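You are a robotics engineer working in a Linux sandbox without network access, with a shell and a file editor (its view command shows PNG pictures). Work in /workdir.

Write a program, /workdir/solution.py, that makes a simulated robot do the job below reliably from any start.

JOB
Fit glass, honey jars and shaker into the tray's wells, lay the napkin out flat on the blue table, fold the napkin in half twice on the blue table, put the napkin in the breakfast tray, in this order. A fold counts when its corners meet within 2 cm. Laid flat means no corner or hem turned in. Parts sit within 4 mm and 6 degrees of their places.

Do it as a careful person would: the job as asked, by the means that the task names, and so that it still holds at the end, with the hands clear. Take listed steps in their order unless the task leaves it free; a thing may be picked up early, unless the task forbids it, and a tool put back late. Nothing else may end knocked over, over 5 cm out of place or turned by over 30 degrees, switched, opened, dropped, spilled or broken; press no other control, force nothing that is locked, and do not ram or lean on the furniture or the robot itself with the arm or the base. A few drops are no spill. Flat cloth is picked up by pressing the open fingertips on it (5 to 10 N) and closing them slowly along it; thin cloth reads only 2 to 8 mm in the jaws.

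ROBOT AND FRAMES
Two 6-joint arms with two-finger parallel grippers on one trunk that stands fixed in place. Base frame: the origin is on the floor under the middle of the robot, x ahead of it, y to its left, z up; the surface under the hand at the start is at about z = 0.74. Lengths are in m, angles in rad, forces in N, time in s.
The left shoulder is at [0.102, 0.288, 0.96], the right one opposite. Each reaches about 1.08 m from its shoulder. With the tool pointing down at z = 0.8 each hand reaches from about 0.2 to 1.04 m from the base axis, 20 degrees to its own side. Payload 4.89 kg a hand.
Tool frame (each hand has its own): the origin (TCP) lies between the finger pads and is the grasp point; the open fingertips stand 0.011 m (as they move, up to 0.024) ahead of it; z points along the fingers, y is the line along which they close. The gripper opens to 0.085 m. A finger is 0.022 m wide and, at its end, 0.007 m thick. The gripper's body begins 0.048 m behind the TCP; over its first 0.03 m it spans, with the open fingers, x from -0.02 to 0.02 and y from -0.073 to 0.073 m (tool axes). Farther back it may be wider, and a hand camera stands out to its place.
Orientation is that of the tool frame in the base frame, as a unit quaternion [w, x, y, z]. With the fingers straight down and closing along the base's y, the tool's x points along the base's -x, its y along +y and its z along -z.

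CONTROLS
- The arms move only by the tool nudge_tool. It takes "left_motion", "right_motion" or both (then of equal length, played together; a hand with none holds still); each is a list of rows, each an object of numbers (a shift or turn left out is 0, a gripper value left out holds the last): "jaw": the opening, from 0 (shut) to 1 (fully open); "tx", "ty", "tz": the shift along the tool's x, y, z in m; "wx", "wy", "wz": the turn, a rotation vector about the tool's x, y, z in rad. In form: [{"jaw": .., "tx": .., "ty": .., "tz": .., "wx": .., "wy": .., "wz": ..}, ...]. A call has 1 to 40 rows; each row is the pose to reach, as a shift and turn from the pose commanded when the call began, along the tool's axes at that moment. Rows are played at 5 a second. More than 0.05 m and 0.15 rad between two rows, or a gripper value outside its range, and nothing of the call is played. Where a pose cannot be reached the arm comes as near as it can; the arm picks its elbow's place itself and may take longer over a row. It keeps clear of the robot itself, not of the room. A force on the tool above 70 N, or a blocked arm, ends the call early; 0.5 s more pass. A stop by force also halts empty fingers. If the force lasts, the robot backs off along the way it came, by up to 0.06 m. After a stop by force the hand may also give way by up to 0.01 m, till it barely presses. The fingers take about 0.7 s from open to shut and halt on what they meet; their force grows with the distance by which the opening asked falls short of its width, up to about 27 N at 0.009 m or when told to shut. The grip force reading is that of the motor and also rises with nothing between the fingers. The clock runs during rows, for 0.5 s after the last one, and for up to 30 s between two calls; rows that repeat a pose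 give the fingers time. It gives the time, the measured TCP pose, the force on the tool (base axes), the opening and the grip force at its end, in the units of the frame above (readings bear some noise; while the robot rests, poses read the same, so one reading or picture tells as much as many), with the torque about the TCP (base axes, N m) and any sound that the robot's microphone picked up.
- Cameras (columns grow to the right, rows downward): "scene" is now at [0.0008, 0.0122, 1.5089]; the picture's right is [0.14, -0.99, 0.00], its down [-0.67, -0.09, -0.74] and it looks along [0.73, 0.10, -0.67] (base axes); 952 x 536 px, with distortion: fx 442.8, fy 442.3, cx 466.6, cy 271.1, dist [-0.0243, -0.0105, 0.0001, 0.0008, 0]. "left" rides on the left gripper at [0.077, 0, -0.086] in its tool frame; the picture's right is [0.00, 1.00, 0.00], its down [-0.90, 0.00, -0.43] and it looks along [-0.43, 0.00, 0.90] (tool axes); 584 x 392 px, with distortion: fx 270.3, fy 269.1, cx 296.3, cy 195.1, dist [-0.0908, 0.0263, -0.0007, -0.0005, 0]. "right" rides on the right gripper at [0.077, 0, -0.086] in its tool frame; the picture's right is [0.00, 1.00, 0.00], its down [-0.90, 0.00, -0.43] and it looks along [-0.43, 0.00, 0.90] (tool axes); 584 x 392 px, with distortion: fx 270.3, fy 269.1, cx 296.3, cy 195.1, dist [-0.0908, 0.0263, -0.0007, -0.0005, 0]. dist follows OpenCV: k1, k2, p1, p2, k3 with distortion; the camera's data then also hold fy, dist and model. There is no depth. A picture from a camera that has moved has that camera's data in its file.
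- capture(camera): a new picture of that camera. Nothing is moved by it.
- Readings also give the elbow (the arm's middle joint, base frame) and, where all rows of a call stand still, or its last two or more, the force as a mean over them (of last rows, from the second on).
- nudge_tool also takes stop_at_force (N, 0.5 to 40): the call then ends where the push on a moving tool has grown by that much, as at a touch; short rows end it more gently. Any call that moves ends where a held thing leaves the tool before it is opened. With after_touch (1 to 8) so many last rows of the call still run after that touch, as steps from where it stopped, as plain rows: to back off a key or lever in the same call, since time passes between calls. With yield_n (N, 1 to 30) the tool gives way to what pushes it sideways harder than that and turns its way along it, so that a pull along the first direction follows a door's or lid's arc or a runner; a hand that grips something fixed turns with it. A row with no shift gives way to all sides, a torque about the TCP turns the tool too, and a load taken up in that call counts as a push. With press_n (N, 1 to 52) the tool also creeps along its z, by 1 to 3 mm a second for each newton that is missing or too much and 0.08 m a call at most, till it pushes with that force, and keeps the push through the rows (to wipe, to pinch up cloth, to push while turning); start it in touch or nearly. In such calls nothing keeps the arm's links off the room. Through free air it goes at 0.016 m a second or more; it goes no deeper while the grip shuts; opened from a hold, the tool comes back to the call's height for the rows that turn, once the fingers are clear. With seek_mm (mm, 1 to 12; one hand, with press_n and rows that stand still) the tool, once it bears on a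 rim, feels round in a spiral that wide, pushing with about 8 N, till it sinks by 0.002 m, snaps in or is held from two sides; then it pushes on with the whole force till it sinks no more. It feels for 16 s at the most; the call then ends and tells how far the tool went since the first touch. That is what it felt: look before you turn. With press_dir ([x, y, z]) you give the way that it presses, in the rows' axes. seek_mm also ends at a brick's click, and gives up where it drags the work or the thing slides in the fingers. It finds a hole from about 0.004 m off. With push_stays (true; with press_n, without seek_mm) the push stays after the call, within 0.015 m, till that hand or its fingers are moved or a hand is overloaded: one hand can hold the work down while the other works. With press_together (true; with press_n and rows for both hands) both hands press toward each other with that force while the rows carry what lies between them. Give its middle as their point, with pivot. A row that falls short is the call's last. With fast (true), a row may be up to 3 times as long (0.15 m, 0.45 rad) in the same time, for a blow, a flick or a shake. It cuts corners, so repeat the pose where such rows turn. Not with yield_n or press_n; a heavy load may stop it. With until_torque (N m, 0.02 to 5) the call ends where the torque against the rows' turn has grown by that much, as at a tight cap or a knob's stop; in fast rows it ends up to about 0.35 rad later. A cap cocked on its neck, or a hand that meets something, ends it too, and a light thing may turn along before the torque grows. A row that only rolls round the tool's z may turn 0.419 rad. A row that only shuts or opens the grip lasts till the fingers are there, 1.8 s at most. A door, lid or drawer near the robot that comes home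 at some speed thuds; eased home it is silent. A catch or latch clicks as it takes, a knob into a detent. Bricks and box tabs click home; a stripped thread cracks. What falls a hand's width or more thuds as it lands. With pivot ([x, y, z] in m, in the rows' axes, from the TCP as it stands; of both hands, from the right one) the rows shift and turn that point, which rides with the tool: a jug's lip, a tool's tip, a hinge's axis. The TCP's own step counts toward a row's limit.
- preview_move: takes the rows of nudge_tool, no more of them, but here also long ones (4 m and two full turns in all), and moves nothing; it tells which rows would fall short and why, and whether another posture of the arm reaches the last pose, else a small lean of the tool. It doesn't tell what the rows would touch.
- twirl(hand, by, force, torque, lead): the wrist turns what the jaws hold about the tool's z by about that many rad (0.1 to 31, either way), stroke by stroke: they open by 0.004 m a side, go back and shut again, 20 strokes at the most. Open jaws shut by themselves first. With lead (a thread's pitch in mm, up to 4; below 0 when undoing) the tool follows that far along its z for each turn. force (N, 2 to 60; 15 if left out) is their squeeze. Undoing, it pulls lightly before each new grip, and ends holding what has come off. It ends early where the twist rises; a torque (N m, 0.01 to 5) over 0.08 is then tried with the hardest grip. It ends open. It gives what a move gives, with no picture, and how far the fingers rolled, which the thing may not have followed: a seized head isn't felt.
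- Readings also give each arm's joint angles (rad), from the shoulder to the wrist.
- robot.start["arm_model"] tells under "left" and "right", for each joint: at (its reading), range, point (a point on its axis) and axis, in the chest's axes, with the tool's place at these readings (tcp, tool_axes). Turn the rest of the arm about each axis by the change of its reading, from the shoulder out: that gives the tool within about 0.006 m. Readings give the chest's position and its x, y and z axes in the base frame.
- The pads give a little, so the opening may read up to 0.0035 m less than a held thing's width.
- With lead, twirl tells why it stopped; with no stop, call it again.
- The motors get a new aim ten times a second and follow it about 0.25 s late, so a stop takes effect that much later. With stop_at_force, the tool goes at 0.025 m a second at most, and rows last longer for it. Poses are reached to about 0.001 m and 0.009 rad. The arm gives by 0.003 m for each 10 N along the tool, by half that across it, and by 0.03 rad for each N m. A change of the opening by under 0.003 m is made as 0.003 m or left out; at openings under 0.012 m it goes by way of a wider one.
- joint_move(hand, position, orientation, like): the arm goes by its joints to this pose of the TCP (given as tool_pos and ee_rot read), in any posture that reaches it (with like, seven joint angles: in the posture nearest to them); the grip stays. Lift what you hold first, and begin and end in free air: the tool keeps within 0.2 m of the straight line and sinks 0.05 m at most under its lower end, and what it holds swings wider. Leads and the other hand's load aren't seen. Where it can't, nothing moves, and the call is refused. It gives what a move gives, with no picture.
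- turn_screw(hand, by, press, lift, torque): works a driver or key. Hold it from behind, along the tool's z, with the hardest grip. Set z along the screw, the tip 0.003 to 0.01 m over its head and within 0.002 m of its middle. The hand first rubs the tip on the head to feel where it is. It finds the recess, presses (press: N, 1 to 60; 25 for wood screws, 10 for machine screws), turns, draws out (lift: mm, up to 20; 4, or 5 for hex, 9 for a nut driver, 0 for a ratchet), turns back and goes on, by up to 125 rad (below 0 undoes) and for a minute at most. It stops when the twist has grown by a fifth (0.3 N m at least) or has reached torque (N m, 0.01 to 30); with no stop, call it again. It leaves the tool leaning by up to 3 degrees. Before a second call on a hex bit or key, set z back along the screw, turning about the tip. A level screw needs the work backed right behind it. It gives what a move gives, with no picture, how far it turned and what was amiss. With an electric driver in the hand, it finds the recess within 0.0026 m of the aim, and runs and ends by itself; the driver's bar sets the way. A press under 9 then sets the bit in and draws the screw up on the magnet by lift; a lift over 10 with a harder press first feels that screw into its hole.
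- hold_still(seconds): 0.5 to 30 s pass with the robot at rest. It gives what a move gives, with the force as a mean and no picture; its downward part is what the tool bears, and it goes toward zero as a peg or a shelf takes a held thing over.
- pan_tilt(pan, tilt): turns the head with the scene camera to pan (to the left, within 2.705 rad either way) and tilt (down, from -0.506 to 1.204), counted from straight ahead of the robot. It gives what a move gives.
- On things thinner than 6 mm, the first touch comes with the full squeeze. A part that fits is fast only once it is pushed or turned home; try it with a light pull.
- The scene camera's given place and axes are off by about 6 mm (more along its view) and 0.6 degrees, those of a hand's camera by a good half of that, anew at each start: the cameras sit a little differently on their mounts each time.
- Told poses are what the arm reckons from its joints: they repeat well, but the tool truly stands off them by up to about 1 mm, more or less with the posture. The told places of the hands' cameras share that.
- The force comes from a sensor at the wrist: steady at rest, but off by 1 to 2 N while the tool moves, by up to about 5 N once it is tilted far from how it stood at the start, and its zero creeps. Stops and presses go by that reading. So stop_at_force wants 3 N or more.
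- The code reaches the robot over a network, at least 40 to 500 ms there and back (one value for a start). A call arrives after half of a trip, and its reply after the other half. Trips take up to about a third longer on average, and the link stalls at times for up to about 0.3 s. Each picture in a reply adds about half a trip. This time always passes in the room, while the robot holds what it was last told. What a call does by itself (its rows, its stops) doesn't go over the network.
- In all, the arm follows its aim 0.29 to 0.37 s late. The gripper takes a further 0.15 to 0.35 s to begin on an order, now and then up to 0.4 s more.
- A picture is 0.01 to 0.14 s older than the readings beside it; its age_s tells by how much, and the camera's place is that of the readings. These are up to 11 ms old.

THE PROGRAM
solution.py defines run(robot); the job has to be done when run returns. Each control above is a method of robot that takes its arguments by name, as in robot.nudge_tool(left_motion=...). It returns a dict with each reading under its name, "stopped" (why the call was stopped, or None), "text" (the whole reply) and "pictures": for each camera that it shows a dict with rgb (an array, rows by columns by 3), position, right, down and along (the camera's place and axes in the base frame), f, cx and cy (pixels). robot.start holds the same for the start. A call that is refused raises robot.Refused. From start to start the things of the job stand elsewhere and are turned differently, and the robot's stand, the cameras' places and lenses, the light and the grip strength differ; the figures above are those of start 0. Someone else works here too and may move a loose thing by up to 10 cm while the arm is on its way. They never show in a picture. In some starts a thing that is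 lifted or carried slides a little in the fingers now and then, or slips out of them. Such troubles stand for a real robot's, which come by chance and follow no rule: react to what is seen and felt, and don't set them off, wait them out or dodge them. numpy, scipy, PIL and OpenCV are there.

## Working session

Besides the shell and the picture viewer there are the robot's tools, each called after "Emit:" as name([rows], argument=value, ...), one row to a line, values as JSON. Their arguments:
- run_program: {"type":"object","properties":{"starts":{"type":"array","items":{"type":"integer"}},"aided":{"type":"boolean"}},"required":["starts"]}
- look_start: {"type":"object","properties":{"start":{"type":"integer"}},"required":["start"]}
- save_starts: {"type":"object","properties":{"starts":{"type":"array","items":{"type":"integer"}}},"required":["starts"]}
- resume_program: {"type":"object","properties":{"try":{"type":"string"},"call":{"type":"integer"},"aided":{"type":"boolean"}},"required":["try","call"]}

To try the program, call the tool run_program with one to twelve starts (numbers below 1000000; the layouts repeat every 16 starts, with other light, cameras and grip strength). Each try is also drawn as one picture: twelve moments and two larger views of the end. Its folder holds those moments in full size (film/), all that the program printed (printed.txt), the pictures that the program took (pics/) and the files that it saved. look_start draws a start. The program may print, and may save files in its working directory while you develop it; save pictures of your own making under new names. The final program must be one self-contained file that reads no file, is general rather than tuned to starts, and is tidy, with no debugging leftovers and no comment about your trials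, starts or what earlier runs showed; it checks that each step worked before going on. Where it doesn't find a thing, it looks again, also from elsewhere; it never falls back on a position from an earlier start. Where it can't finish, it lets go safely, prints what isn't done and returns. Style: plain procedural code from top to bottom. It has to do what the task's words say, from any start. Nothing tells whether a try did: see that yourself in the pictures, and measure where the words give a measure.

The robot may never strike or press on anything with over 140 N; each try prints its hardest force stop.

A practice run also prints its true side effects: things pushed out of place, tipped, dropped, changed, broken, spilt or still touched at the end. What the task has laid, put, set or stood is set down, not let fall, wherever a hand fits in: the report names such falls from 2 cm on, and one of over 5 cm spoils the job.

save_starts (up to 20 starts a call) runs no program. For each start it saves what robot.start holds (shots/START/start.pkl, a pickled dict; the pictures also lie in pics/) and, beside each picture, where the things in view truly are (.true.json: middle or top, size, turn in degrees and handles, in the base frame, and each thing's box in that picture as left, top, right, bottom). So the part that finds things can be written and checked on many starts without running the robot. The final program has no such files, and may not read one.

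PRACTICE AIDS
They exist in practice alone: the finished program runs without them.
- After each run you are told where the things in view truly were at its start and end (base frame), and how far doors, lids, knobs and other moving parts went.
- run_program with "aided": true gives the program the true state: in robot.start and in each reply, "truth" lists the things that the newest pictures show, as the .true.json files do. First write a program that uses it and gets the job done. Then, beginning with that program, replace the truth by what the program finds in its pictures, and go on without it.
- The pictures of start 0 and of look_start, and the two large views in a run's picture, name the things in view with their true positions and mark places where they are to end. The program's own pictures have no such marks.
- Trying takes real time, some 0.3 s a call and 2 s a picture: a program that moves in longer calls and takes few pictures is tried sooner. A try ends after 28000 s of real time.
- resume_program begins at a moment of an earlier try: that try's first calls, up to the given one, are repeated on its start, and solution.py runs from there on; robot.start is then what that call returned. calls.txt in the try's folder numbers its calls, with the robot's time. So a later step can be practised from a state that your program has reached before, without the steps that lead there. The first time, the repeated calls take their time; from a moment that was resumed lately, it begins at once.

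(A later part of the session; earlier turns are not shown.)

View /workdir/v/a.png

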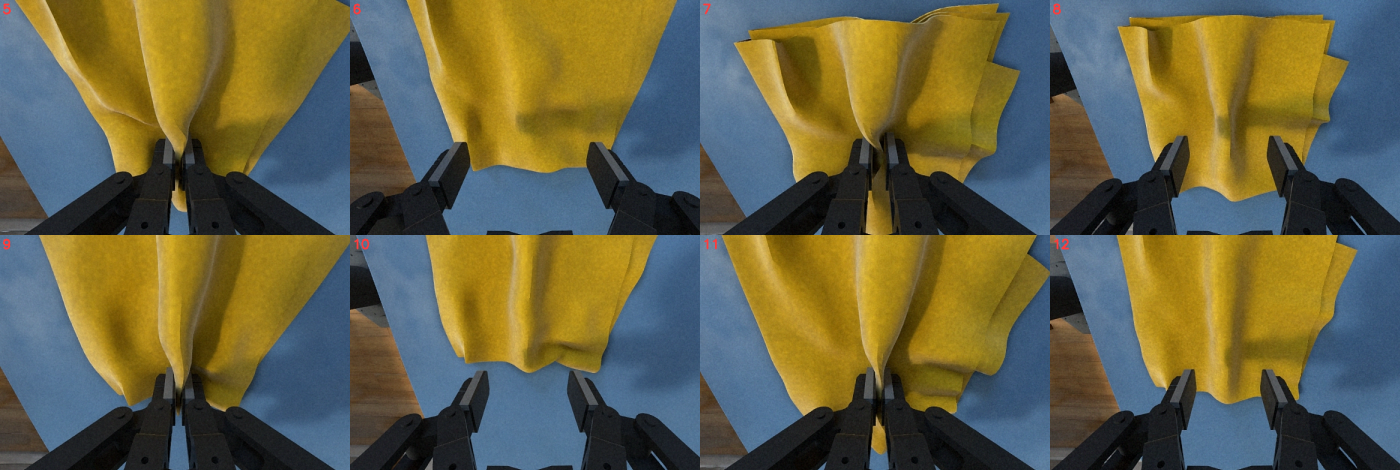

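```bash
cd /workdir; ls; ls src dev; wc -l src/*; cat src/10_core.py
```

```text
dev
pics
runs
shots
solution.py
src
start0
v
dev:
base.py
c1.py
c2.py
c3.py
c4.py
c5.py
cl.py
e1.py
e10.py
e2.py
e3.py
e4.py
e5.py
e6.py
e7.py
e8.py
e9.py
geo.py
geo2.py
geo3.py
last.sh
logs.py
m_items.py
mk.sh
mont.py
mont2.py
off.py
rect.py
res.sh
see.py
t1.py
t2.py
t3.py
t4.py
t5.py
t6.py
t7.py
t8.py
v.sh
vis.py
wrap.py
x1.py

src:
10_core.py
20_tray.py
30_items.py
50_handling.py
90_run.py
  325 src/10_core.py
  135 src/20_tray.py
  274 src/30_items.py
   25 src/50_handling.py
   23 src/90_run.py
  782 total
"""Sets a breakfast tray: glass, jars and shaker into the wells, then the napkin is spread, folded twice and laid in."""
from types import SimpleNamespace

import cv2
import numpy as np
from scipy.ndimage import map_coordinates
from scipy.optimize import least_squares
from scipy.spatial.transform import Rotation

SIDE = {'left': 1, 'right': -1}
FULL_OPEN = 0.085
UP = np.array([0.0, 0.0, 1.0])

W = SimpleNamespace()  # the robot, its newest readings and all that has been measured


class GiveUp(Exception):
    """A step that cannot be finished."""


# ---------------------------------------------------------------- geometry

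def turn(x=0.0, y=0.0, z=0.0):
    return Rotation.from_rotvec([x, y, z]).as_matrix()


def wrap(angle):
    return (angle + np.pi) % (2 * np.pi) - np.pi


def unit(v):
    return np.asarray(v, float) / (np.linalg.norm(v, axis=-1, keepdims=True) + 1e-12)


def direction(angle):
    return np.stack([np.cos(angle), np.sin(angle)], -1)


def bearing(v):
    return np.arctan2(v[1], v[0])


def above(xy, height):
    """The point or points this high over the table."""
    xy = np.asarray(xy, float)[..., :2]
    return np.concatenate([xy, np.broadcast_to(W.table_z + np.asarray(height), xy.shape[:-1])[..., None]], -1)


def attitude(heading, lean=0.0, bank=0.0):
    """Fingers down, the camera's side toward heading; lean swings the fingers that way, bank to its left."""
    return turn(z=heading) @ turn(bank, -lean) @ np.diag([1.0, -1.0, -1.0])


def attitude_angles(R):
    x, y, z, w = Rotation.from_matrix(R @ np.diag([1.0, -1.0, -1.0])).as_quat()
    heading = 2 * np.arctan2(z, w)
    swing = Rotation.from_matrix(turn(z=-heading) @ R @ np.diag([1.0, -1.0, -1.0])).as_rotvec()
    return np.array([heading, -swing[1], swing[0]])


def arm_posture(hand, p, R):
    """For a tool pose: bearing of the arm's plane, the forearm's far end, and the roll of the last joint."""
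    wrist = p - 0.242 * R[:, 2] - W.shoulder[hand]
    across = max(np.hypot(*wrist[:2]), 0.14)
    plane = bearing(wrist) + SIDE[hand] * np.arcsin(0.134 / across)
    sideways = np.array([-np.sin(plane), np.cos(plane), 0.0])
    link = unit(np.cross(sideways, R[:, 2]))
    forearm_end = W.shoulder[hand] + wrist + 0.1 * link + SIDE[hand] * 0.134 * sideways
    return plane, forearm_end, np.arctan2(np.cross(link, R[:, 0]) @ R[:, 2], link @ R[:, 0])


def stretch(hand, p, R):
    """How near the arm is to its full length: 1 is the limit."""
    return np.linalg.norm(arm_posture(hand, np.asarray(p, float), R)[1] - W.shoulder[hand]) / 0.805


def way_round(hand):
    """1 if the hand is rolled so that it can head to the left of its arm's plane, -1 if to the right."""
    return 1 if arm_posture(hand, *pose(hand))[2] > 0 else -1


def reachable(hand, p, R):
    """Whether the arm gets there with its forearm high, or else no more than a little beyond the table's side."""
    _, forearm_end, roll = arm_posture(hand, np.asarray(p, float), R)
    beside = max(forearm_end[1] - W.table[1, 1], W.table[0, 1] - 0.2 - forearm_end[1])
    return stretch(hand, p, R) < 1 and abs(roll) < 2.97 and (beside < 0.06 or forearm_end[2] > W.table_z + 0.33)


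# ---------------------------------------------------------------- moving

def pose(hand):
    w, x, y, z = W.now[hand + '_ee_rot']
    return np.array(W.now[hand + '_tool_pos']), Rotation.from_quat([x, y, z, w]).as_matrix()


def width(hand):
    return W.now[hand + '_width']


def play(paths, **options):
    """Plays rows of (position, attitude, opening or None) for each hand; returns why it was stopped, if it was."""
    count, first = len(next(iter(paths.values()))), 0
    while first < count:
        last, motions = min(count, first + 40), {}
        for hand, path in paths.items():
            p0, R0 = path[first - 1][:2] if first else pose(hand)
            motions[hand] = []
            for k in range(first, last):
                p, R, opening = path[k]
                swing = Rotation.from_matrix(R0.T @ R).as_rotvec()
                if np.linalg.norm(swing) > 2.9:
                    last = k
                    break
                row = dict(zip(('tx', 'ty', 'tz', 'wx', 'wy', 'wz'), map(float, (*(R0.T @ (p - p0)), *swing))))
                if opening is not None:
                    row['jaw'] = float(np.clip(opening / FULL_OPEN, 0, 1))
                motions[hand].append(row)
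        W.now.update(W.robot.nudge_tool(**{h + '_motion': m[:last - first] for h, m in motions.items()}, **options))
        if W.now['stopped']:
            return W.now['stopped']
        first = last
        if first < count and any(np.linalg.norm(pose(h)[0] - path[first - 1][0]) > 0.02 for h, path in paths.items()):
            return 'fell short'
    return None


def unwound(hand, p, R):
    """Attitude angles with the heading taken inside the range that the last joint can roll through."""
    angles = attitude_angles(R)
    plane, _, roll = arm_posture(hand, p, R)
    middle = plane + np.pi - roll
    angles[0] = middle + wrap(angles[0] - middle)
    return angles


def move(step=0.042, stop=None, **routes):
    """Takes each named hand through its list of (position, attitude[, opening]); both keep time with each other."""
    routes = {h: r if isinstance(r, list) else [r] for h, r in routes.items()}
    paths, here = {h: [] for h in routes}, {h: pose(h) for h in routes}
    for leg in zip(*routes.values()):
        ends, rows = {}, 1
        for hand, goal in zip(routes, leg):
            goal = (np.asarray(goal[0], float), goal[1], goal[2] if len(goal) > 2 else None)
            ends[hand] = here[hand][0], unwound(hand, *here[hand][:2]), goal[0], unwound(hand, *goal[:2]), goal[2]
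            p0, a0, p1, a1, _ = ends[hand]
            rows = max(rows, np.linalg.norm(p1 - p0) / step, np.linalg.norm(a1 - a0) / 0.14)
            here[hand] = goal
        rows = int(np.ceil(rows))
        for hand, (p0, a0, p1, a1, opening) in ends.items():
            paths[hand] += [(p0 + (p1 - p0) * t, attitude(*(a0 + (a1 - a0) * t)), opening)
                            for t in np.arange(1, rows + 1) / rows]
    return play(paths, **({'stop_at_force': stop} if stop else {}))


def roll_over(hand, side):
    """Rolls the hand round, close to the body, if it is to head to the other side of its arm."""
    if way_round(hand) != side:
        p = above([0.55, 0.3 * SIDE[hand]], 0.28)
        plane = arm_posture(hand, p, attitude(0.0))[0]
        move(**{hand: [(p, attitude(plane - 0.8 * side)), (p, attitude(plane + 0.8 * side))]})


def set_jaws(**openings):
    return play({hand: [(*pose(hand), opening)] for hand, opening in openings.items()})


def rise(hands, by):
    return move(**{hand: (pose(hand)[0] + by * UP, pose(hand)[1]) for hand in hands})


# ---------------------------------------------------------------- cameras

def take_picture(camera):
    return prepare(W.robot.capture(camera=camera)['pictures'][camera], camera)


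def prepare(picture, camera):
    """Adds the feature images, and for a hand camera the part of the picture that the gripper leaves free."""
    rgb = cv2.GaussianBlur(picture['rgb'].astype(np.float32), (0, 0), 0.8) * W.gain[camera] + 6
    view = SimpleNamespace(
        camera=camera, rgb=rgb, colour=np.log(rgb), light=np.log(rgb.sum(2)), pallor=np.log(rgb.min(2)),
        warmth=(rgb[..., 0] - rgb[..., 2]) / (rgb[..., 0] + rgb[..., 2]),
        told_at=np.array(picture['position']), told_axes=np.array([picture[k] for k in ('right', 'down', 'along')]).T,
        focal=np.array([picture['f'], picture.get('fy', picture['f'])]), centre=np.array([picture['cx'], picture['cy']]),
        dist=np.array(picture.get('dist', np.zeros(5))), free=np.ones(rgb.shape[:2], np.uint8))
    remount(view, W.mount[camera])
    if camera in SIDE:
        view.tool = pose(camera)
        for box in gripper_boxes(width(camera)):
            corners = np.array(np.meshgrid(*box)).reshape(3, -1).T @ view.tool[1].T + view.tool[0]
            cv2.fillConvexPoly(view.free, cv2.convexHull(project(view, corners).astype(np.int32)), 0)
        view.free = cv2.erode(view.free, np.ones((7, 7), np.uint8))
    return view


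def balance_colours(camera):
    """Sets the camera's colour gains so that the blue table always looks the same."""
    W.gain[camera] = np.ones(3, np.float32)
    view = take_picture(camera)
    bluest = view.rgb[view.warmth < min(-0.08, 0.7 * np.percentile(view.warmth, 3))] - 6
    if len(bluest) > 5000:
        gain = np.array([0.48, 0.74, 1.0]) / np.median(bluest, 0)
        W.gain[camera] = np.clip(gain / gain.mean(), 0.75, 1.33).astype(np.float32)


def fingertip(opening):
    """How far the fingertips stand ahead of the TCP."""
    return np.interp(opening, [0, 0.02, 0.04, 0.06, FULL_OPEN], [0.0245, 0.0245, 0.023, 0.0195, 0.011])


def gripper_boxes(opening):
    """The gripper as boxes of (x, y, z) ranges in the tool frame."""
    tip, half = fingertip(opening), opening / 2
    boxes = [((-0.02, 0.02), (-0.025, 0.025), (-0.07, -0.058))]
    for s in (1, -1):
        boxes += [((-0.011, 0.011), (s * half, s * (half + 0.007)), (tip - 0.039, tip)),
                  ((-0.009, 0.009), (s * half, s * (half + 0.014)), (tip - 0.039, tip - 0.011)),
                  ((-0.014, 0.014), (s * half, s * (half + 0.032)), (tip - 0.056, tip - 0.04)),
                  ((-0.02, 0.02), (s * min(half, 0.032), s * (half + 0.02)), (-0.07, tip - 0.044)),
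                  ((-0.014, 0.014), (s * half, s * 0.075), (-0.07, tip - 0.056))]
    return boxes


def remount(view, mount):
    """Applies a correction of the camera's place: a shift and a turn in its own axes."""
    view.at = view.told_at + view.told_axes @ mount[:3]
    view.axes = view.told_axes @ turn(*mount[3:6])
    return view


def project(view, points):
    local = (np.asarray(points, float) - view.at) @ view.axes
    x, y = np.moveaxis(local[..., :2] / np.maximum(local[..., 2:], 1e-3), -1, 0)
    k1, k2, p1, p2, k3 = view.dist
    r2 = np.minimum(x * x + y * y, 2.5)
    radial = 1 + r2 * (k1 + r2 * (k2 + r2 * k3))
    bent = [x * radial + 2 * p1 * x * y + p2 * (r2 + 2 * x * x), y * radial + p1 * (r2 + 2 * y * y) + 2 * p2 * x * y]
    return np.clip(view.centre + view.focal * np.stack(bent, -1), -5000, 5000)


def sample(image, pixels, outside=0.0):
    return map_coordinates(image, [pixels[..., 1], pixels[..., 0]], order=1, cval=outside)


def grid(low, high, cell):
    return np.stack(np.meshgrid(np.arange(low[0], high[0], cell), np.arange(low[1], high[1], cell), indexing='ij'), -1)


def edge_strength(view, image, pixels, normal):
    """How much the feature grows across each pixel; for a colour image, how much the colour changes."""
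    steps = [sample(layer, pixels + 0.7 * normal, np.nan) - sample(layer, pixels - 0.7 * normal, np.nan)
             for layer in np.moveaxis(np.atleast_3d(image), 2, 0)]
    strength = steps[0] if len(steps) == 1 else np.sqrt(np.mean(np.square(steps), 0))
    return np.nan_to_num(strength) * (sample(view.free, pixels) > 0.99)


def fit_edges(model, guess, spread, reaches, contrast=0.035):
    """Fits a model to the edges in its pictures.

    model(x) lists curves as (view, feature image, points, the same points shifted to where the feature is higher).
    Returns the parameters and, for each curve, how many of its points lie on an edge and how many are in sight.
    """
    guess, spread = np.array(guess, float), np.array(spread, float)
    x = guess.copy()
    for reach in reaches:
        found = []
        for view, image, points, shifted in model(x):
            pixels = project(view, points)
            along = unit(np.gradient(pixels, axis=0))
            normal = np.stack([along[:, 1], -along[:, 0]], -1)
            normal *= np.sign(((project(view, shifted) - pixels) * normal).sum(1))[:, None]
            offsets = np.arange(-reach, reach + 0.01, 0.5)
            line = pixels[:, None] + offsets[:, None] * normal[:, None]
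            slope = edge_strength(view, image, line, normal[:, None])
            best = np.clip(slope.argmax(1), 1, len(offsets) - 2)
            before, peak, after = (slope[np.arange(len(best)), best + k] for k in (-1, 0, 1))
            offset = offsets[best] + 0.25 * np.clip((after - before) / np.maximum(2 * peak - before - after, 1e-6), -2, 2)
            in_sight = sample(view.free, pixels) > 0.99
            found.append((pixels + offset[:, None] * normal, normal, in_sight & (peak > contrast), in_sight))

        def misses(x):
            return [((project(view, points) - edge) * normal).sum(1)[good]
                    for (view, _, points, _), (edge, normal, good, _) in zip(model(x), found)]

        x = least_squares(lambda x: np.concatenate([0.3 * (x - guess) / spread, *misses(x)]), x, x_scale=spread,
                          loss='cauchy', f_scale=max(0.6, reach / 5), max_nfev=8).x
    return x, np.array([(abs(m) < 1.2).sum() for m in misses(x)]), np.array([f[3].sum() for f in found])


def edge_line(view, image, start, end, higher, count=24):
    points = np.linspace(start, end, count)
    return view, image, points, points + 1e-3 * np.asarray(higher)


def edge_ring(view, image, centre, radius, outward, axes=np.eye(3), arc=(0, 2 * np.pi), count=40):
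    spokes = direction(np.linspace(*arc, count, endpoint=False)) @ axes[:, :2].T
    return view, image, centre + radius * spokes, centre + (radius + 1e-3 * outward) * spokes


def calibrate_on_fingers(hand):
    """Finds where the hand's camera really sits from the pale sides of the open finger pads."""
    view = take_picture(hand)
    view.free[:] = 1
    p, R = view.tool
    inner = width(hand) / 2 + 0.0019

    def model(mount):
        remount(view, np.r_[mount, 0, 0, 0])
        curves = []
        for s in (1, -1):
            a, b = s * inner, s * (inner + 0.0051)
            for start, end, higher, count in (((a, 0.004), (a, -0.026), (s, 0), 24), ((b, -0.005), (b, -0.026), (-s, 0), 16),
                                              ((a + s * 0.001, -0.028), (b - s * 0.001, -0.028), (0, 1), 8)):
                curves.append(edge_line(view, view.light, p + R @ [0.011, *start], p + R @ [0.011, *end], R @ [0, *higher], count))
        return curves

    def contrast(mount):
        return sum((sample(view.light, project(view, 2 * shifted - points)) - sample(view.light, project(view, 3 * points - 2 * shifted))).mean()
                   for _, _, points, shifted in model(mount))

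    shifts = np.arange(-0.009, 0.0091, 0.0015)
    guess = max(([x, y, z] for x in shifts for y in shifts for z in shifts), key=contrast)
    mount, on_edge, total = fit_edges(model, guess, [0.004] * 3, (4, 2))
    if on_edge.sum() > 0.6 * total.sum():
        W.mount[hand] = np.r_[mount, 0, 0, 0]
```

```bash
cd /workdir; cat src/20_tray.py
```

```text
# ---------------------------------------------------------------- table and tray

TRAY_SIZE, TRAY_RIM, TRAY_FLOOR = np.array([0.332, 0.26]), 0.03, 0.006
WELL_ROW, WELL_TOP = 0.12, 0.0235
WELLS = (('glass', -0.0862, 0.029), ('honey jar', -0.0191, 0.022), ('honey jar', 0.042, 0.022), ('shaker', 0.097, 0.016))


def is_blue(view):
    return (view.warmth < -0.12) & (view.rgb[..., 2] > 1.08 * view.rgb[..., 1])


def is_yellow(view):
    return (view.rgb[..., 1] > 1.75 * view.rgb[..., 2]) & (view.rgb[..., 0] > 0.92 * view.rgb[..., 1]) & (view.rgb[..., 1] > 0.66 * view.rgb[..., 0])


def seen_from_above(view, image, cells, height=0.0):
    """The image as a map over the given table cells, 0 where the camera does not see."""
    return sample(image.astype(np.float32) * view.free, project(view, above(cells, height)))


def find_table(view):
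    """Near and far corner of the blue table top."""
    cells = grid((0.35, -0.9), (1.5, 1.0), 0.005)
    blue = cv2.morphologyEx((seen_from_above(view, is_blue(view), cells) > 0.5).astype(np.uint8), cv2.MORPH_OPEN, np.ones((3, 3)))
    count, labels, stats, _ = cv2.connectedComponentsWithStats(blue)
    if count < 2 or stats[1:, 4].max() < 4000:
        return None
    top = labels == 1 + stats[1:, 4].argmax()
    xs, ys = cells[top.sum(1) > 50, 0, 0], cells[0, top.sum(0) > 16, 1]
    return np.array([[xs[0], ys[0]], [xs[-1], ys[-1]]])


def on_table(xy, margin=0.0):
    return ((xy[..., :2] > W.table[0] + margin) & (xy[..., :2] < W.table[1] - margin)).all(-1)


def spot_tray(view):
    """Rough (x, y, turn) of the tray: the rectangle that holds most wood and has most blue round it."""
    cells = grid(W.table[0] - 0.05, W.table[1] + 0.05, 0.005)
    wood = seen_from_above(view, (view.warmth > 0.05) & ~is_yellow(view), cells, 0.025) * on_table(cells, -0.02)
    evidence = (wood - seen_from_above(view, is_blue(view), cells, 0.025)).astype(np.float32)
    offsets, best = grid((-0.25, -0.25), (0.251, 0.251), 0.005), (0.0, None)
    for yaw in np.radians(np.arange(-45, 46, 2.5)):
        beyond = (abs(offsets @ turn(z=yaw)[:2, :2]) - TRAY_SIZE / 2).max(-1)
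        score = cv2.filter2D(evidence, -1, (beyond < 0) - 1.0 * ((beyond > 0) & (beyond < 0.02)), borderType=cv2.BORDER_CONSTANT)
        if score.max() > best[0]:
            best = score.max(), np.r_[cells.reshape(-1, 2)[score.argmax()], yaw]
    return best[1] if best[0] * 0.005 ** 2 > 0.4 * TRAY_SIZE.prod() else None


def tray_point(tray, along, across):
    return tray[:2] + turn(z=tray[2])[:2, :2] @ [along, across]


def in_tray_axes(xy):
    return (xy[..., :2] - W.tray[:2]) @ turn(z=W.tray[2])[:2, :2]


def tray_curves(view, tray, wells):
    """The tray's outline and the rims of the given wells."""
    curves, axes = [], turn(z=tray[2])
    for k, s in ((0, 1), (0, -1), (1, 1), (1, -1)):
        outward, half = s * axes[:, k], 0.45 * TRAY_SIZE[1 - k] * axes[:, 1 - k]
        middle = above(tray[:2], 0.0) + outward * TRAY_SIZE[k] / 2
        middle[2] += TRAY_RIM * ((view.told_at - middle) @ outward < 0)
        curves.append(edge_line(view, view.warmth, middle - half, middle + half, -outward, 32))
    for k in wells:
        curves.append(edge_ring(view, view.light, above(tray_point(tray, WELL_ROW, WELLS[k][1]), WELL_TOP), WELLS[k][2], 1))
    return curves


def fit_tray(view, guess, reaches=(8, 4, 2)):
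    """The tray's (x, y, turn) to a fraction of a millimetre, or None if it is not near the guess."""
    empty = [k for k in range(len(WELLS)) if k not in W.filled]
    tray, on_edge, in_sight = fit_edges(lambda x: tray_curves(view, x, empty), guess, [0.02, 0.02, 0.1], reaches)
    fits = on_edge[:2].sum() >= 12 and on_edge[2:].sum() >= 25 and on_edge.sum() > 0.5 * in_sight.sum()
    return tray if fits else None


def viewpoint(hand, xy, height, lean=0.6, heading=None):
    """The tool pose that has the hand's camera this high over xy, or as near as the arm reaches."""
    if heading is None:
        plane = arm_posture(hand, above(xy, height), attitude(bearing(xy - W.shoulder[hand][:2]), lean))[0]
        heading = plane + 0.3 * way_round(hand)
    R = attitude(heading, lean)
    p = above(xy, height) - R @ [0.077, 0, -0.086]
    while stretch(hand, p, R) > 0.99:
        p[:2] -= 0.01 * unit(p[:2] - W.shoulder[hand][:2])
    return p, R, FULL_OPEN


def view_from(hand, *place, **how):
    move(**{hand: viewpoint(hand, *place, **how)})
    return take_picture(hand)


def find_tray():
    """Looks for the tray with the head, then measures it with the left hand's camera."""
    for attempt in range(3):
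        rough = spot_tray(take_picture('scene'))
        centre = rough[:2] if rough is not None else W.table.mean(0) + [0, 0.3 - 0.2 * attempt]
        view = view_from('left', centre + [-0.03 - 0.03 * attempt, 0.0], 0.34 + 0.02 * attempt)
        rough = spot_tray(view)
        tray = None if rough is None else fit_tray(view, rough)
        if tray is not None:
            W.tray = tray
            return view
    raise GiveUp('the tray was not found')


def calibrate_on_tray():
    """Finds the left camera's tilt on its mount, and the table's height, from views of the tray from different sides."""
    pads = np.array([0.0, 0.028, 0.095])

    def mount(tilt):
        return np.r_[W.mount['left'][:3] + pads - turn(*tilt) @ pads, tilt]

    def model(x):
        W.table_z = x[6]
        return [curve for view in views for curve in tray_curves(remount(view, mount(x[:3])), x[3:6], range(len(WELLS)))]

    for _ in range(3):
        rough = spot_tray(take_picture('scene'))
        centre = rough[:2] if rough is not None else W.table.mean(0)
        views = [view_from('left', centre + [-0.15, 0.0], 0.33, lean=0.0, heading=np.pi + 0.3), find_tray()]
        views.append(view_from('left', tray_point(W.tray, 0.07, 0.0), 0.2))
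        guess = np.r_[0, 0, 0, W.tray, W.table_z]
        x, on_edge, in_sight = fit_edges(model, guess, [0.004] * 3 + [0.02, 0.02, 0.1, 0.005], (8, 4, 2, 2))
        if (on_edge.reshape(len(views), -1).sum(1) > 0.5 * in_sight.reshape(len(views), -1).sum(1)).all():
            W.mount['left'], W.tray, W.table_z = mount(x[:3]), x[3:6], x[6]
            return
        W.table_z = guess[6]
    raise GiveUp('the tray could not be measured')
```

```bash
cd /workdir; cat src/30_items.py
```

```text
# ---------------------------------------------------------------- glass, jars and shaker

# radius, height, and the height at which the thing is held
SHAPE = {'glass': (0.029, 0.085, 0.068), 'honey jar': (0.021, 0.06, 0.053), 'shaker': (0.015, 0.067, 0.055)}
# the round edge of the top: radius, upper and lower height
TOP_EDGE = {'glass': (0.0295, 0.085, 0.085), 'honey jar': (0.0198, 0.06, 0.056), 'shaker': (0.015, 0.059, 0.054)}
LEAST_RESPONSE = {'glass': 0.05, 'honey jar': 0.09, 'shaker': 0.16}


def well_place(k):
    return tray_point(W.tray, WELL_ROW, WELLS[k][1])


def likeness(view, kind, cells):
    """For each table cell, how much the picture looks like this kind of thing standing there."""
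    radius, height, _ = SHAPE[kind]
    spokes = direction(np.arange(12) * np.pi / 6)
    facing = unit(view.at[:2] - cells) @ spokes.T

    def ring(image, r, heights):
        pixels = project(view, above(cells[:, None] + r * spokes, heights))
        return np.where(sample(view.free, pixels) > 0.99, sample(image, pixels), np.nan)

    def share(values, part, unseen):
        return np.quantile(np.nan_to_num(values, nan=unseen), part, axis=1)

    if kind == 'honey jar':
        lid = np.c_[ring(view.light, 0.006, height), ring(view.light, 0.015, height)]
        round_it = ring(view.light, radius + 0.005, height - 0.016 * (facing > 0))
        return share(round_it, 0.35, 0) - share(lid, 0.8, 9) - 3 * abs(share(ring(view.warmth, 0.01, height), 0.5, 9))
    inside = np.concatenate([ring(view.pallor, 0.7 * radius, part * height) for part in (0.3, 0.6, 0.9)], 1)
    round_it = ring(view.pallor, radius + 0.005, height * np.clip(0.5 - 2 * facing, 0, 1))
    tint = np.maximum(abs(share(ring(view.warmth, 0.5 * radius, 0.7 * height), 0.5, 9)) - (0.3 if kind == 'glass' else 0.12), 0)
    return share(inside, 0.25, 0) - share(round_it, 0.65, 9) - 4 * tint


def top_response(view, kind, feet, axes):
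    """How clearly the picture shows the round edge of the top, and the shaker's holes, for each of these feet."""
    radius, upper, lower = TOP_EDGE[kind]
    spokes = direction(np.arange(36) * np.pi / 18) @ axes[:, :2].T
    shows_side = spokes @ (view.at - feet.mean(0)) > radius
    points = feet[:, None] + radius * spokes + np.where(shows_side, lower, upper)[:, None] * axes[:, 2]
    pixels = project(view, points)
    inward = unit(project(view, points - 0.001 * spokes) - pixels)
    strength = edge_strength(view, view.pallor if kind == 'glass' else view.colour, pixels, inward)
    response = np.sqrt(np.maximum(strength, 0)).mean(1) ** 2
    if kind != 'shaker':
        return response
    cap = [sample(view.light, project(view, feet[:, None] + r * spokes + SHAPE[kind][1] * axes[:, 2])) for r in (0.0052, 0.003, 0.0074)]
    depth = np.minimum(np.minimum(cap[1], cap[2]), np.roll(cap[0], 3, 1)) - cap[0]
    return 0.3 * response + np.median(depth.reshape(-1, 6, 6), 1).max(1)


def fit_thing(view, kind, foot, sideways, heights=(0.0,), axes=np.eye(3)):
    """The foot of a thing, searched round a guess; None if its top is not seen there."""
    cell = 0.0008
    for _ in range(3):
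        shifts = np.arange(-sideways, sideways + 1e-6, cell)
        feet = foot + np.stack(np.meshgrid(shifts, shifts, heights), -1).reshape(-1, 3) @ axes.T
        response = top_response(view, kind, feet, axes)
        foot, sideways, cell = feet[response.argmax()], 1.2 * cell, 0.4 * cell
        heights = np.arange(-3, 4) * 2 * cell if len(heights) > 1 else heights
    W.response = response.max()
    return foot if response.max() > LEAST_RESPONSE[kind] else None


def blank_out(view, kind, foot):
    """Marks the part of the picture that a known thing covers as unseen."""
    rim = foot[:2] + SHAPE[kind][0] * direction(np.arange(16) * np.pi / 8)
    outline = project(view, np.r_[above(rim, 0.0), above(rim, SHAPE[kind][1] + 0.004)])
    cv2.fillConvexPoly(view.free, cv2.convexHull(outline.astype(np.int32)), 0)


def spot_things(view, kinds):
    """Up to one standing thing for each of the kinds, as (kind, foot); those in the wells are left out."""
    cells = grid(*W.table, 0.004).reshape(-1, 2)
    cells = cells[sample(view.free, project(view, above(cells, 0.06))) > 0]
    for k in W.filled:
        blank_out(view, WELLS[k][0], well_place(k))
    found = []
    for kind in ('honey jar', 'glass', 'shaker'):
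        score, wanted = likeness(view, kind, cells), len(found) + kinds.count(kind)
        while len(found) < wanted and score.max() > 0.15:
            xy = cells[score.argmax()]
            score[np.linalg.norm(cells - xy, axis=1) < 0.03] = -1
            foot = above(xy, TRAY_FLOOR * (abs(in_tray_axes(xy)) < TRAY_SIZE / 2).all())
            foot = foot if kind == 'shaker' else fit_thing(view, kind, foot, 0.008)
            if foot is not None:
                found.append((kind, foot))
                blank_out(view, kind, foot)
    return found


def survey(kind, attempt):
    """Looks for the things that are still out of their wells, from further places as long as some are missing."""
    kinds = [WELLS[k][0] for k in range(len(WELLS)) if k not in W.filled]
    spots = [W.table[0, 0], tray_point(W.tray, 0.0, -0.26)[1]] + np.array([[0.14, 0], [0.24, -0.08], [0.05, 0.02], [0.17, 0.2]])
    W.loose = []
    for spot in np.roll(spots, -attempt, 0):
        view = view_from('left', spot, 0.33)
        for new, foot in spot_things(view, kinds):
            if all(np.linalg.norm(foot[:2] - known[:2]) > 0.025 for _, known in W.loose):
                W.loose.append((new, foot))
        if all([found for found, _ in W.loose].count(k) >= kinds.count(k) for k in kinds):
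            break
    feet = [foot for found, foot in W.loose if found == kind]
    return min(feet, default=None, key=lambda foot: np.linalg.norm(foot[:2] - W.tray[:2]))


def standing_things(but):
    """What stands on the table or in a well, apart from the thing at that place, as (xy, radius, top)."""
    things = [(foot[:2], *SHAPE[kind][:2]) for kind, foot in W.loose if np.linalg.norm(foot[:2] - but[:2]) > 0.025]
    return things + [(well_place(k), SHAPE[WELLS[k][0]][0], SHAPE[WELLS[k][0]][1] + TRAY_FLOOR) for k in W.filled]


def best_heading(p, lean, opening, things, side):
    """The heading of the left hand at p, on one side of its arm, that leaves the fingers most room, and that room."""
    body = np.concatenate([np.array(np.meshgrid(*[np.linspace(*span, 5) for span in box])).reshape(3, -1).T
                           for box in gripper_boxes(opening)])
    options = []
    for heading in np.arange(-2.0, 2.0, 0.1):
        R = attitude(heading, lean)
        aside = side * (heading - arm_posture('left', p, R)[0])
        if aside > 0.2 and reachable('left', p, R) and reachable('left', p + 0.05 * UP, R):
            points = body @ R.T + p
            room = min([np.maximum(np.linalg.norm(points[:, :2] - xy, axis=1) - radius, points[:, 2] - W.table_z - top).min()
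                        for xy, radius, top in things] + [0.011])
            options.append((room - 0.002 * aside, heading))
    return max(options, default=(-1.0, 0.0))


def plan_grip(kind, foot, well):
    """The side that the hand heads to, one lean for both ends of the way, and the headings at the thing and at the well."""
    radius, _, held_at = SHAPE[kind]
    plans = []
    for side in (-1, 1):
        for lean in (0.4, 0.47, 0.55, 0.65, 0.75):
            room_here, here = best_heading(foot + held_at * UP, lean, 2 * radius + 0.018, standing_things(foot), side)
            room_there, there = best_heading(above(well_place(well), held_at + TRAY_FLOOR), lean, 2 * radius + 0.005,
                                             standing_things(foot), side)
            plans.append((min(room_here, room_there) - 0.006 * lean + 0.001 * side * way_round('left'), side, lean, here, there))
    if max(plans)[0] < -0.5:
        raise GiveUp(f'the {kind} or its well is out of reach')
    return max(plans)[1:]


def carrying_way(start, end, radius, things):
    """A turning point and a height for the foot that keep a carried thing clear of the rest, and low if possible."""
    def in_the_way(via):
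        way = np.r_[np.linspace(start, via, 30), np.linspace(via, end, 30)]
        return [top for xy, r, top in things if np.linalg.norm(way - xy, axis=1).min()
                < min(radius + r + 0.025, *(np.linalg.norm(e - xy) - 0.001 for e in (start, end)))]

    vias = [(start + end) / 2, *(start + grid((-0.18, -0.09), (0.181, 0.27), 0.03).reshape(-1, 2))]
    via = min((via for via in vias if via[0] <= max(start[0], end[0])),
              key=lambda via: np.linalg.norm(via - start) + np.linalg.norm(end - via) + 10 * max(in_the_way(via), default=0.0))
    return via, max(in_the_way(via) + [TRAY_RIM]) + 0.018


def holds(kind):
    return abs(width('left') - 2 * SHAPE[kind][0] + 0.001) < 0.005


def grasp_thing(kind, foot, R):
    """Takes hold of a standing thing; returns its foot and axes in the tool frame, or None if it is no longer there."""
    radius, _, held_at = SHAPE[kind]
    move(left=(above(foot, 0.135), R, 2 * radius + 0.018))
    foot = fit_thing(take_picture('left'), kind, foot, 0.012)
    if foot is None or move(left=(foot + (held_at + 0.04) * UP, R)) or move(left=(foot + held_at * UP, R), stop=6):
        return None
    foot = fit_thing(take_picture('left'), kind, foot, 0.006)
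    if foot is None:
        return None
    if np.linalg.norm(foot[:2] - pose('left')[0][:2]) > 0.0015:
        move(left=(foot + held_at * UP, R))
    set_jaws(left=0.0)
    p, R = pose('left')
    return (R.T @ (foot - p) * [1, 0, 1], R.T) if holds(kind) else None


def foot_in_hand(grip):
    return pose('left')[0] + pose('left')[1] @ grip[0]


def look_in_hand(view, kind, grip):
    """The grip as the camera sees it now, since the thing may have slid."""
    p, R = pose('left')
    foot = fit_thing(view, kind, foot_in_hand(grip), 0.003, axes=R @ grip[1])
    if foot is not None and np.linalg.norm(foot - foot_in_hand(grip)) < 0.0015:
        return grip
    foot = fit_thing(view, kind, foot_in_hand(grip), 0.006, np.arange(-0.024, 0.0041, 0.002), R @ grip[1])
    return grip if foot is None else (R.T @ (foot - p), grip[1])


def bring_foot(grip, place, R):
    """Moves the held thing's foot to a place, and takes out what the first move leaves over."""
    for _ in range(2):
        if np.linalg.norm(foot_in_hand(grip) - place) > 0.0005 and move(left=(place - R @ grip[0], R)):
            return False
    return True


def lower_foot(grip, height):
    """Lowers the held thing until it touches; returns the height of its foot."""
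    p, R = pose('left')
    move(left=(p + (W.table_z + height - 0.006 - foot_in_hand(grip)[2]) * UP, R), step=0.003, stop=5)
    return foot_in_hand(grip)[2] - W.table_z


def let_go(kind):
    set_jaws(left=max(2 * SHAPE[kind][0], width('left')) + 0.005)
    move(left=(above(pose('left')[0], 0.14), pose('left')[1]))


def insert_thing(kind, well, grip, R, waiting_place, foot_height):
    """Puts the held thing into its well. If it does not go in, it is stood in the open part of the tray."""
    view = take_picture('left')
    tray, grip = fit_tray(view, W.tray), look_in_hand(view, kind, grip)
    if tray is not None:
        W.tray = tray
        for height in (foot_height, WELL_TOP + 0.006):
            if not bring_foot(grip, above(well_place(well), height), R) or not holds(kind):
                break
            grip = look_in_hand(take_picture('left'), kind, grip)
        else:
            bring_foot(grip, above(well_place(well), WELL_TOP + 0.006), R)
            if lower_foot(grip, TRAY_FLOOR) > TRAY_FLOOR + 0.007 and holds(kind):
                play({'left': [(*pose('left'), None)] * 2}, press_n=8, seek_mm=6, press_dir=list(map(float, -pose('left')[1][2])))
                lower_foot(grip, TRAY_FLOOR)
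            if foot_in_hand(grip)[2] - W.table_z < TRAY_FLOOR + 0.007:
                return
    if holds(kind):
        bring_foot(grip, above(foot_in_hand(grip), foot_height), R)
        bring_foot(grip, above(waiting_place, foot_height), R)
        lower_foot(grip, 0.0)


def sits_in_well(view, well):
    kind, place = WELLS[well][0], above(well_place(well), TRAY_FLOOR)
    foot = fit_thing(view, kind, place, 0.006, np.arange(-0.004, 0.021, 0.004))
    return (foot is not None and np.linalg.norm(foot[:2] - place[:2]) < 0.004 and abs(foot[2] - place[2]) < 0.009
            and likeness(view, kind, foot[None, :2])[0] > 0)


def fit_into_well(well):
    kind = WELLS[well][0]
    radius, _, held_at = SHAPE[kind]
    for attempt in range(6):
        foot = survey(kind, attempt)
        if foot is None:
            continue
        side, lean, here, there = plan_grip(kind, foot, well)
        roll_over('left', side)
        move(left=(above(foot, 0.19), attitude(here, lean)))
        grip = grasp_thing(kind, foot, attitude(here, lean))
        if grip is not None:
            waiting_place = tray_point(W.tray, WELL_ROW - 0.075, np.clip(WELLS[well][1], -0.07, 0.07))
            via, height = carrying_way(foot[:2], waiting_place, radius, standing_things(foot))
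            low = TRAY_RIM + 0.018
            move(left=[(above(xy, z + held_at), attitude(heading, lean)) for xy, z, heading in
                       ((foot, height, here), (via, height, (here + there) / 2), (waiting_place, height, there), (waiting_place, low, there))])
            if holds(kind):
                insert_thing(kind, well, grip, attitude(there, lean), waiting_place, low)
        let_go(kind)
        if grip is not None and sits_in_well(take_picture('left'), well):
            W.filled.append(well)
            return
        find_tray()
        if sits_in_well(view_from('left', well_place(well) - [0.03, 0.0], 0.22), well):
            W.filled.append(well)
            return
    raise GiveUp(f'the {kind} is not in its well')
```

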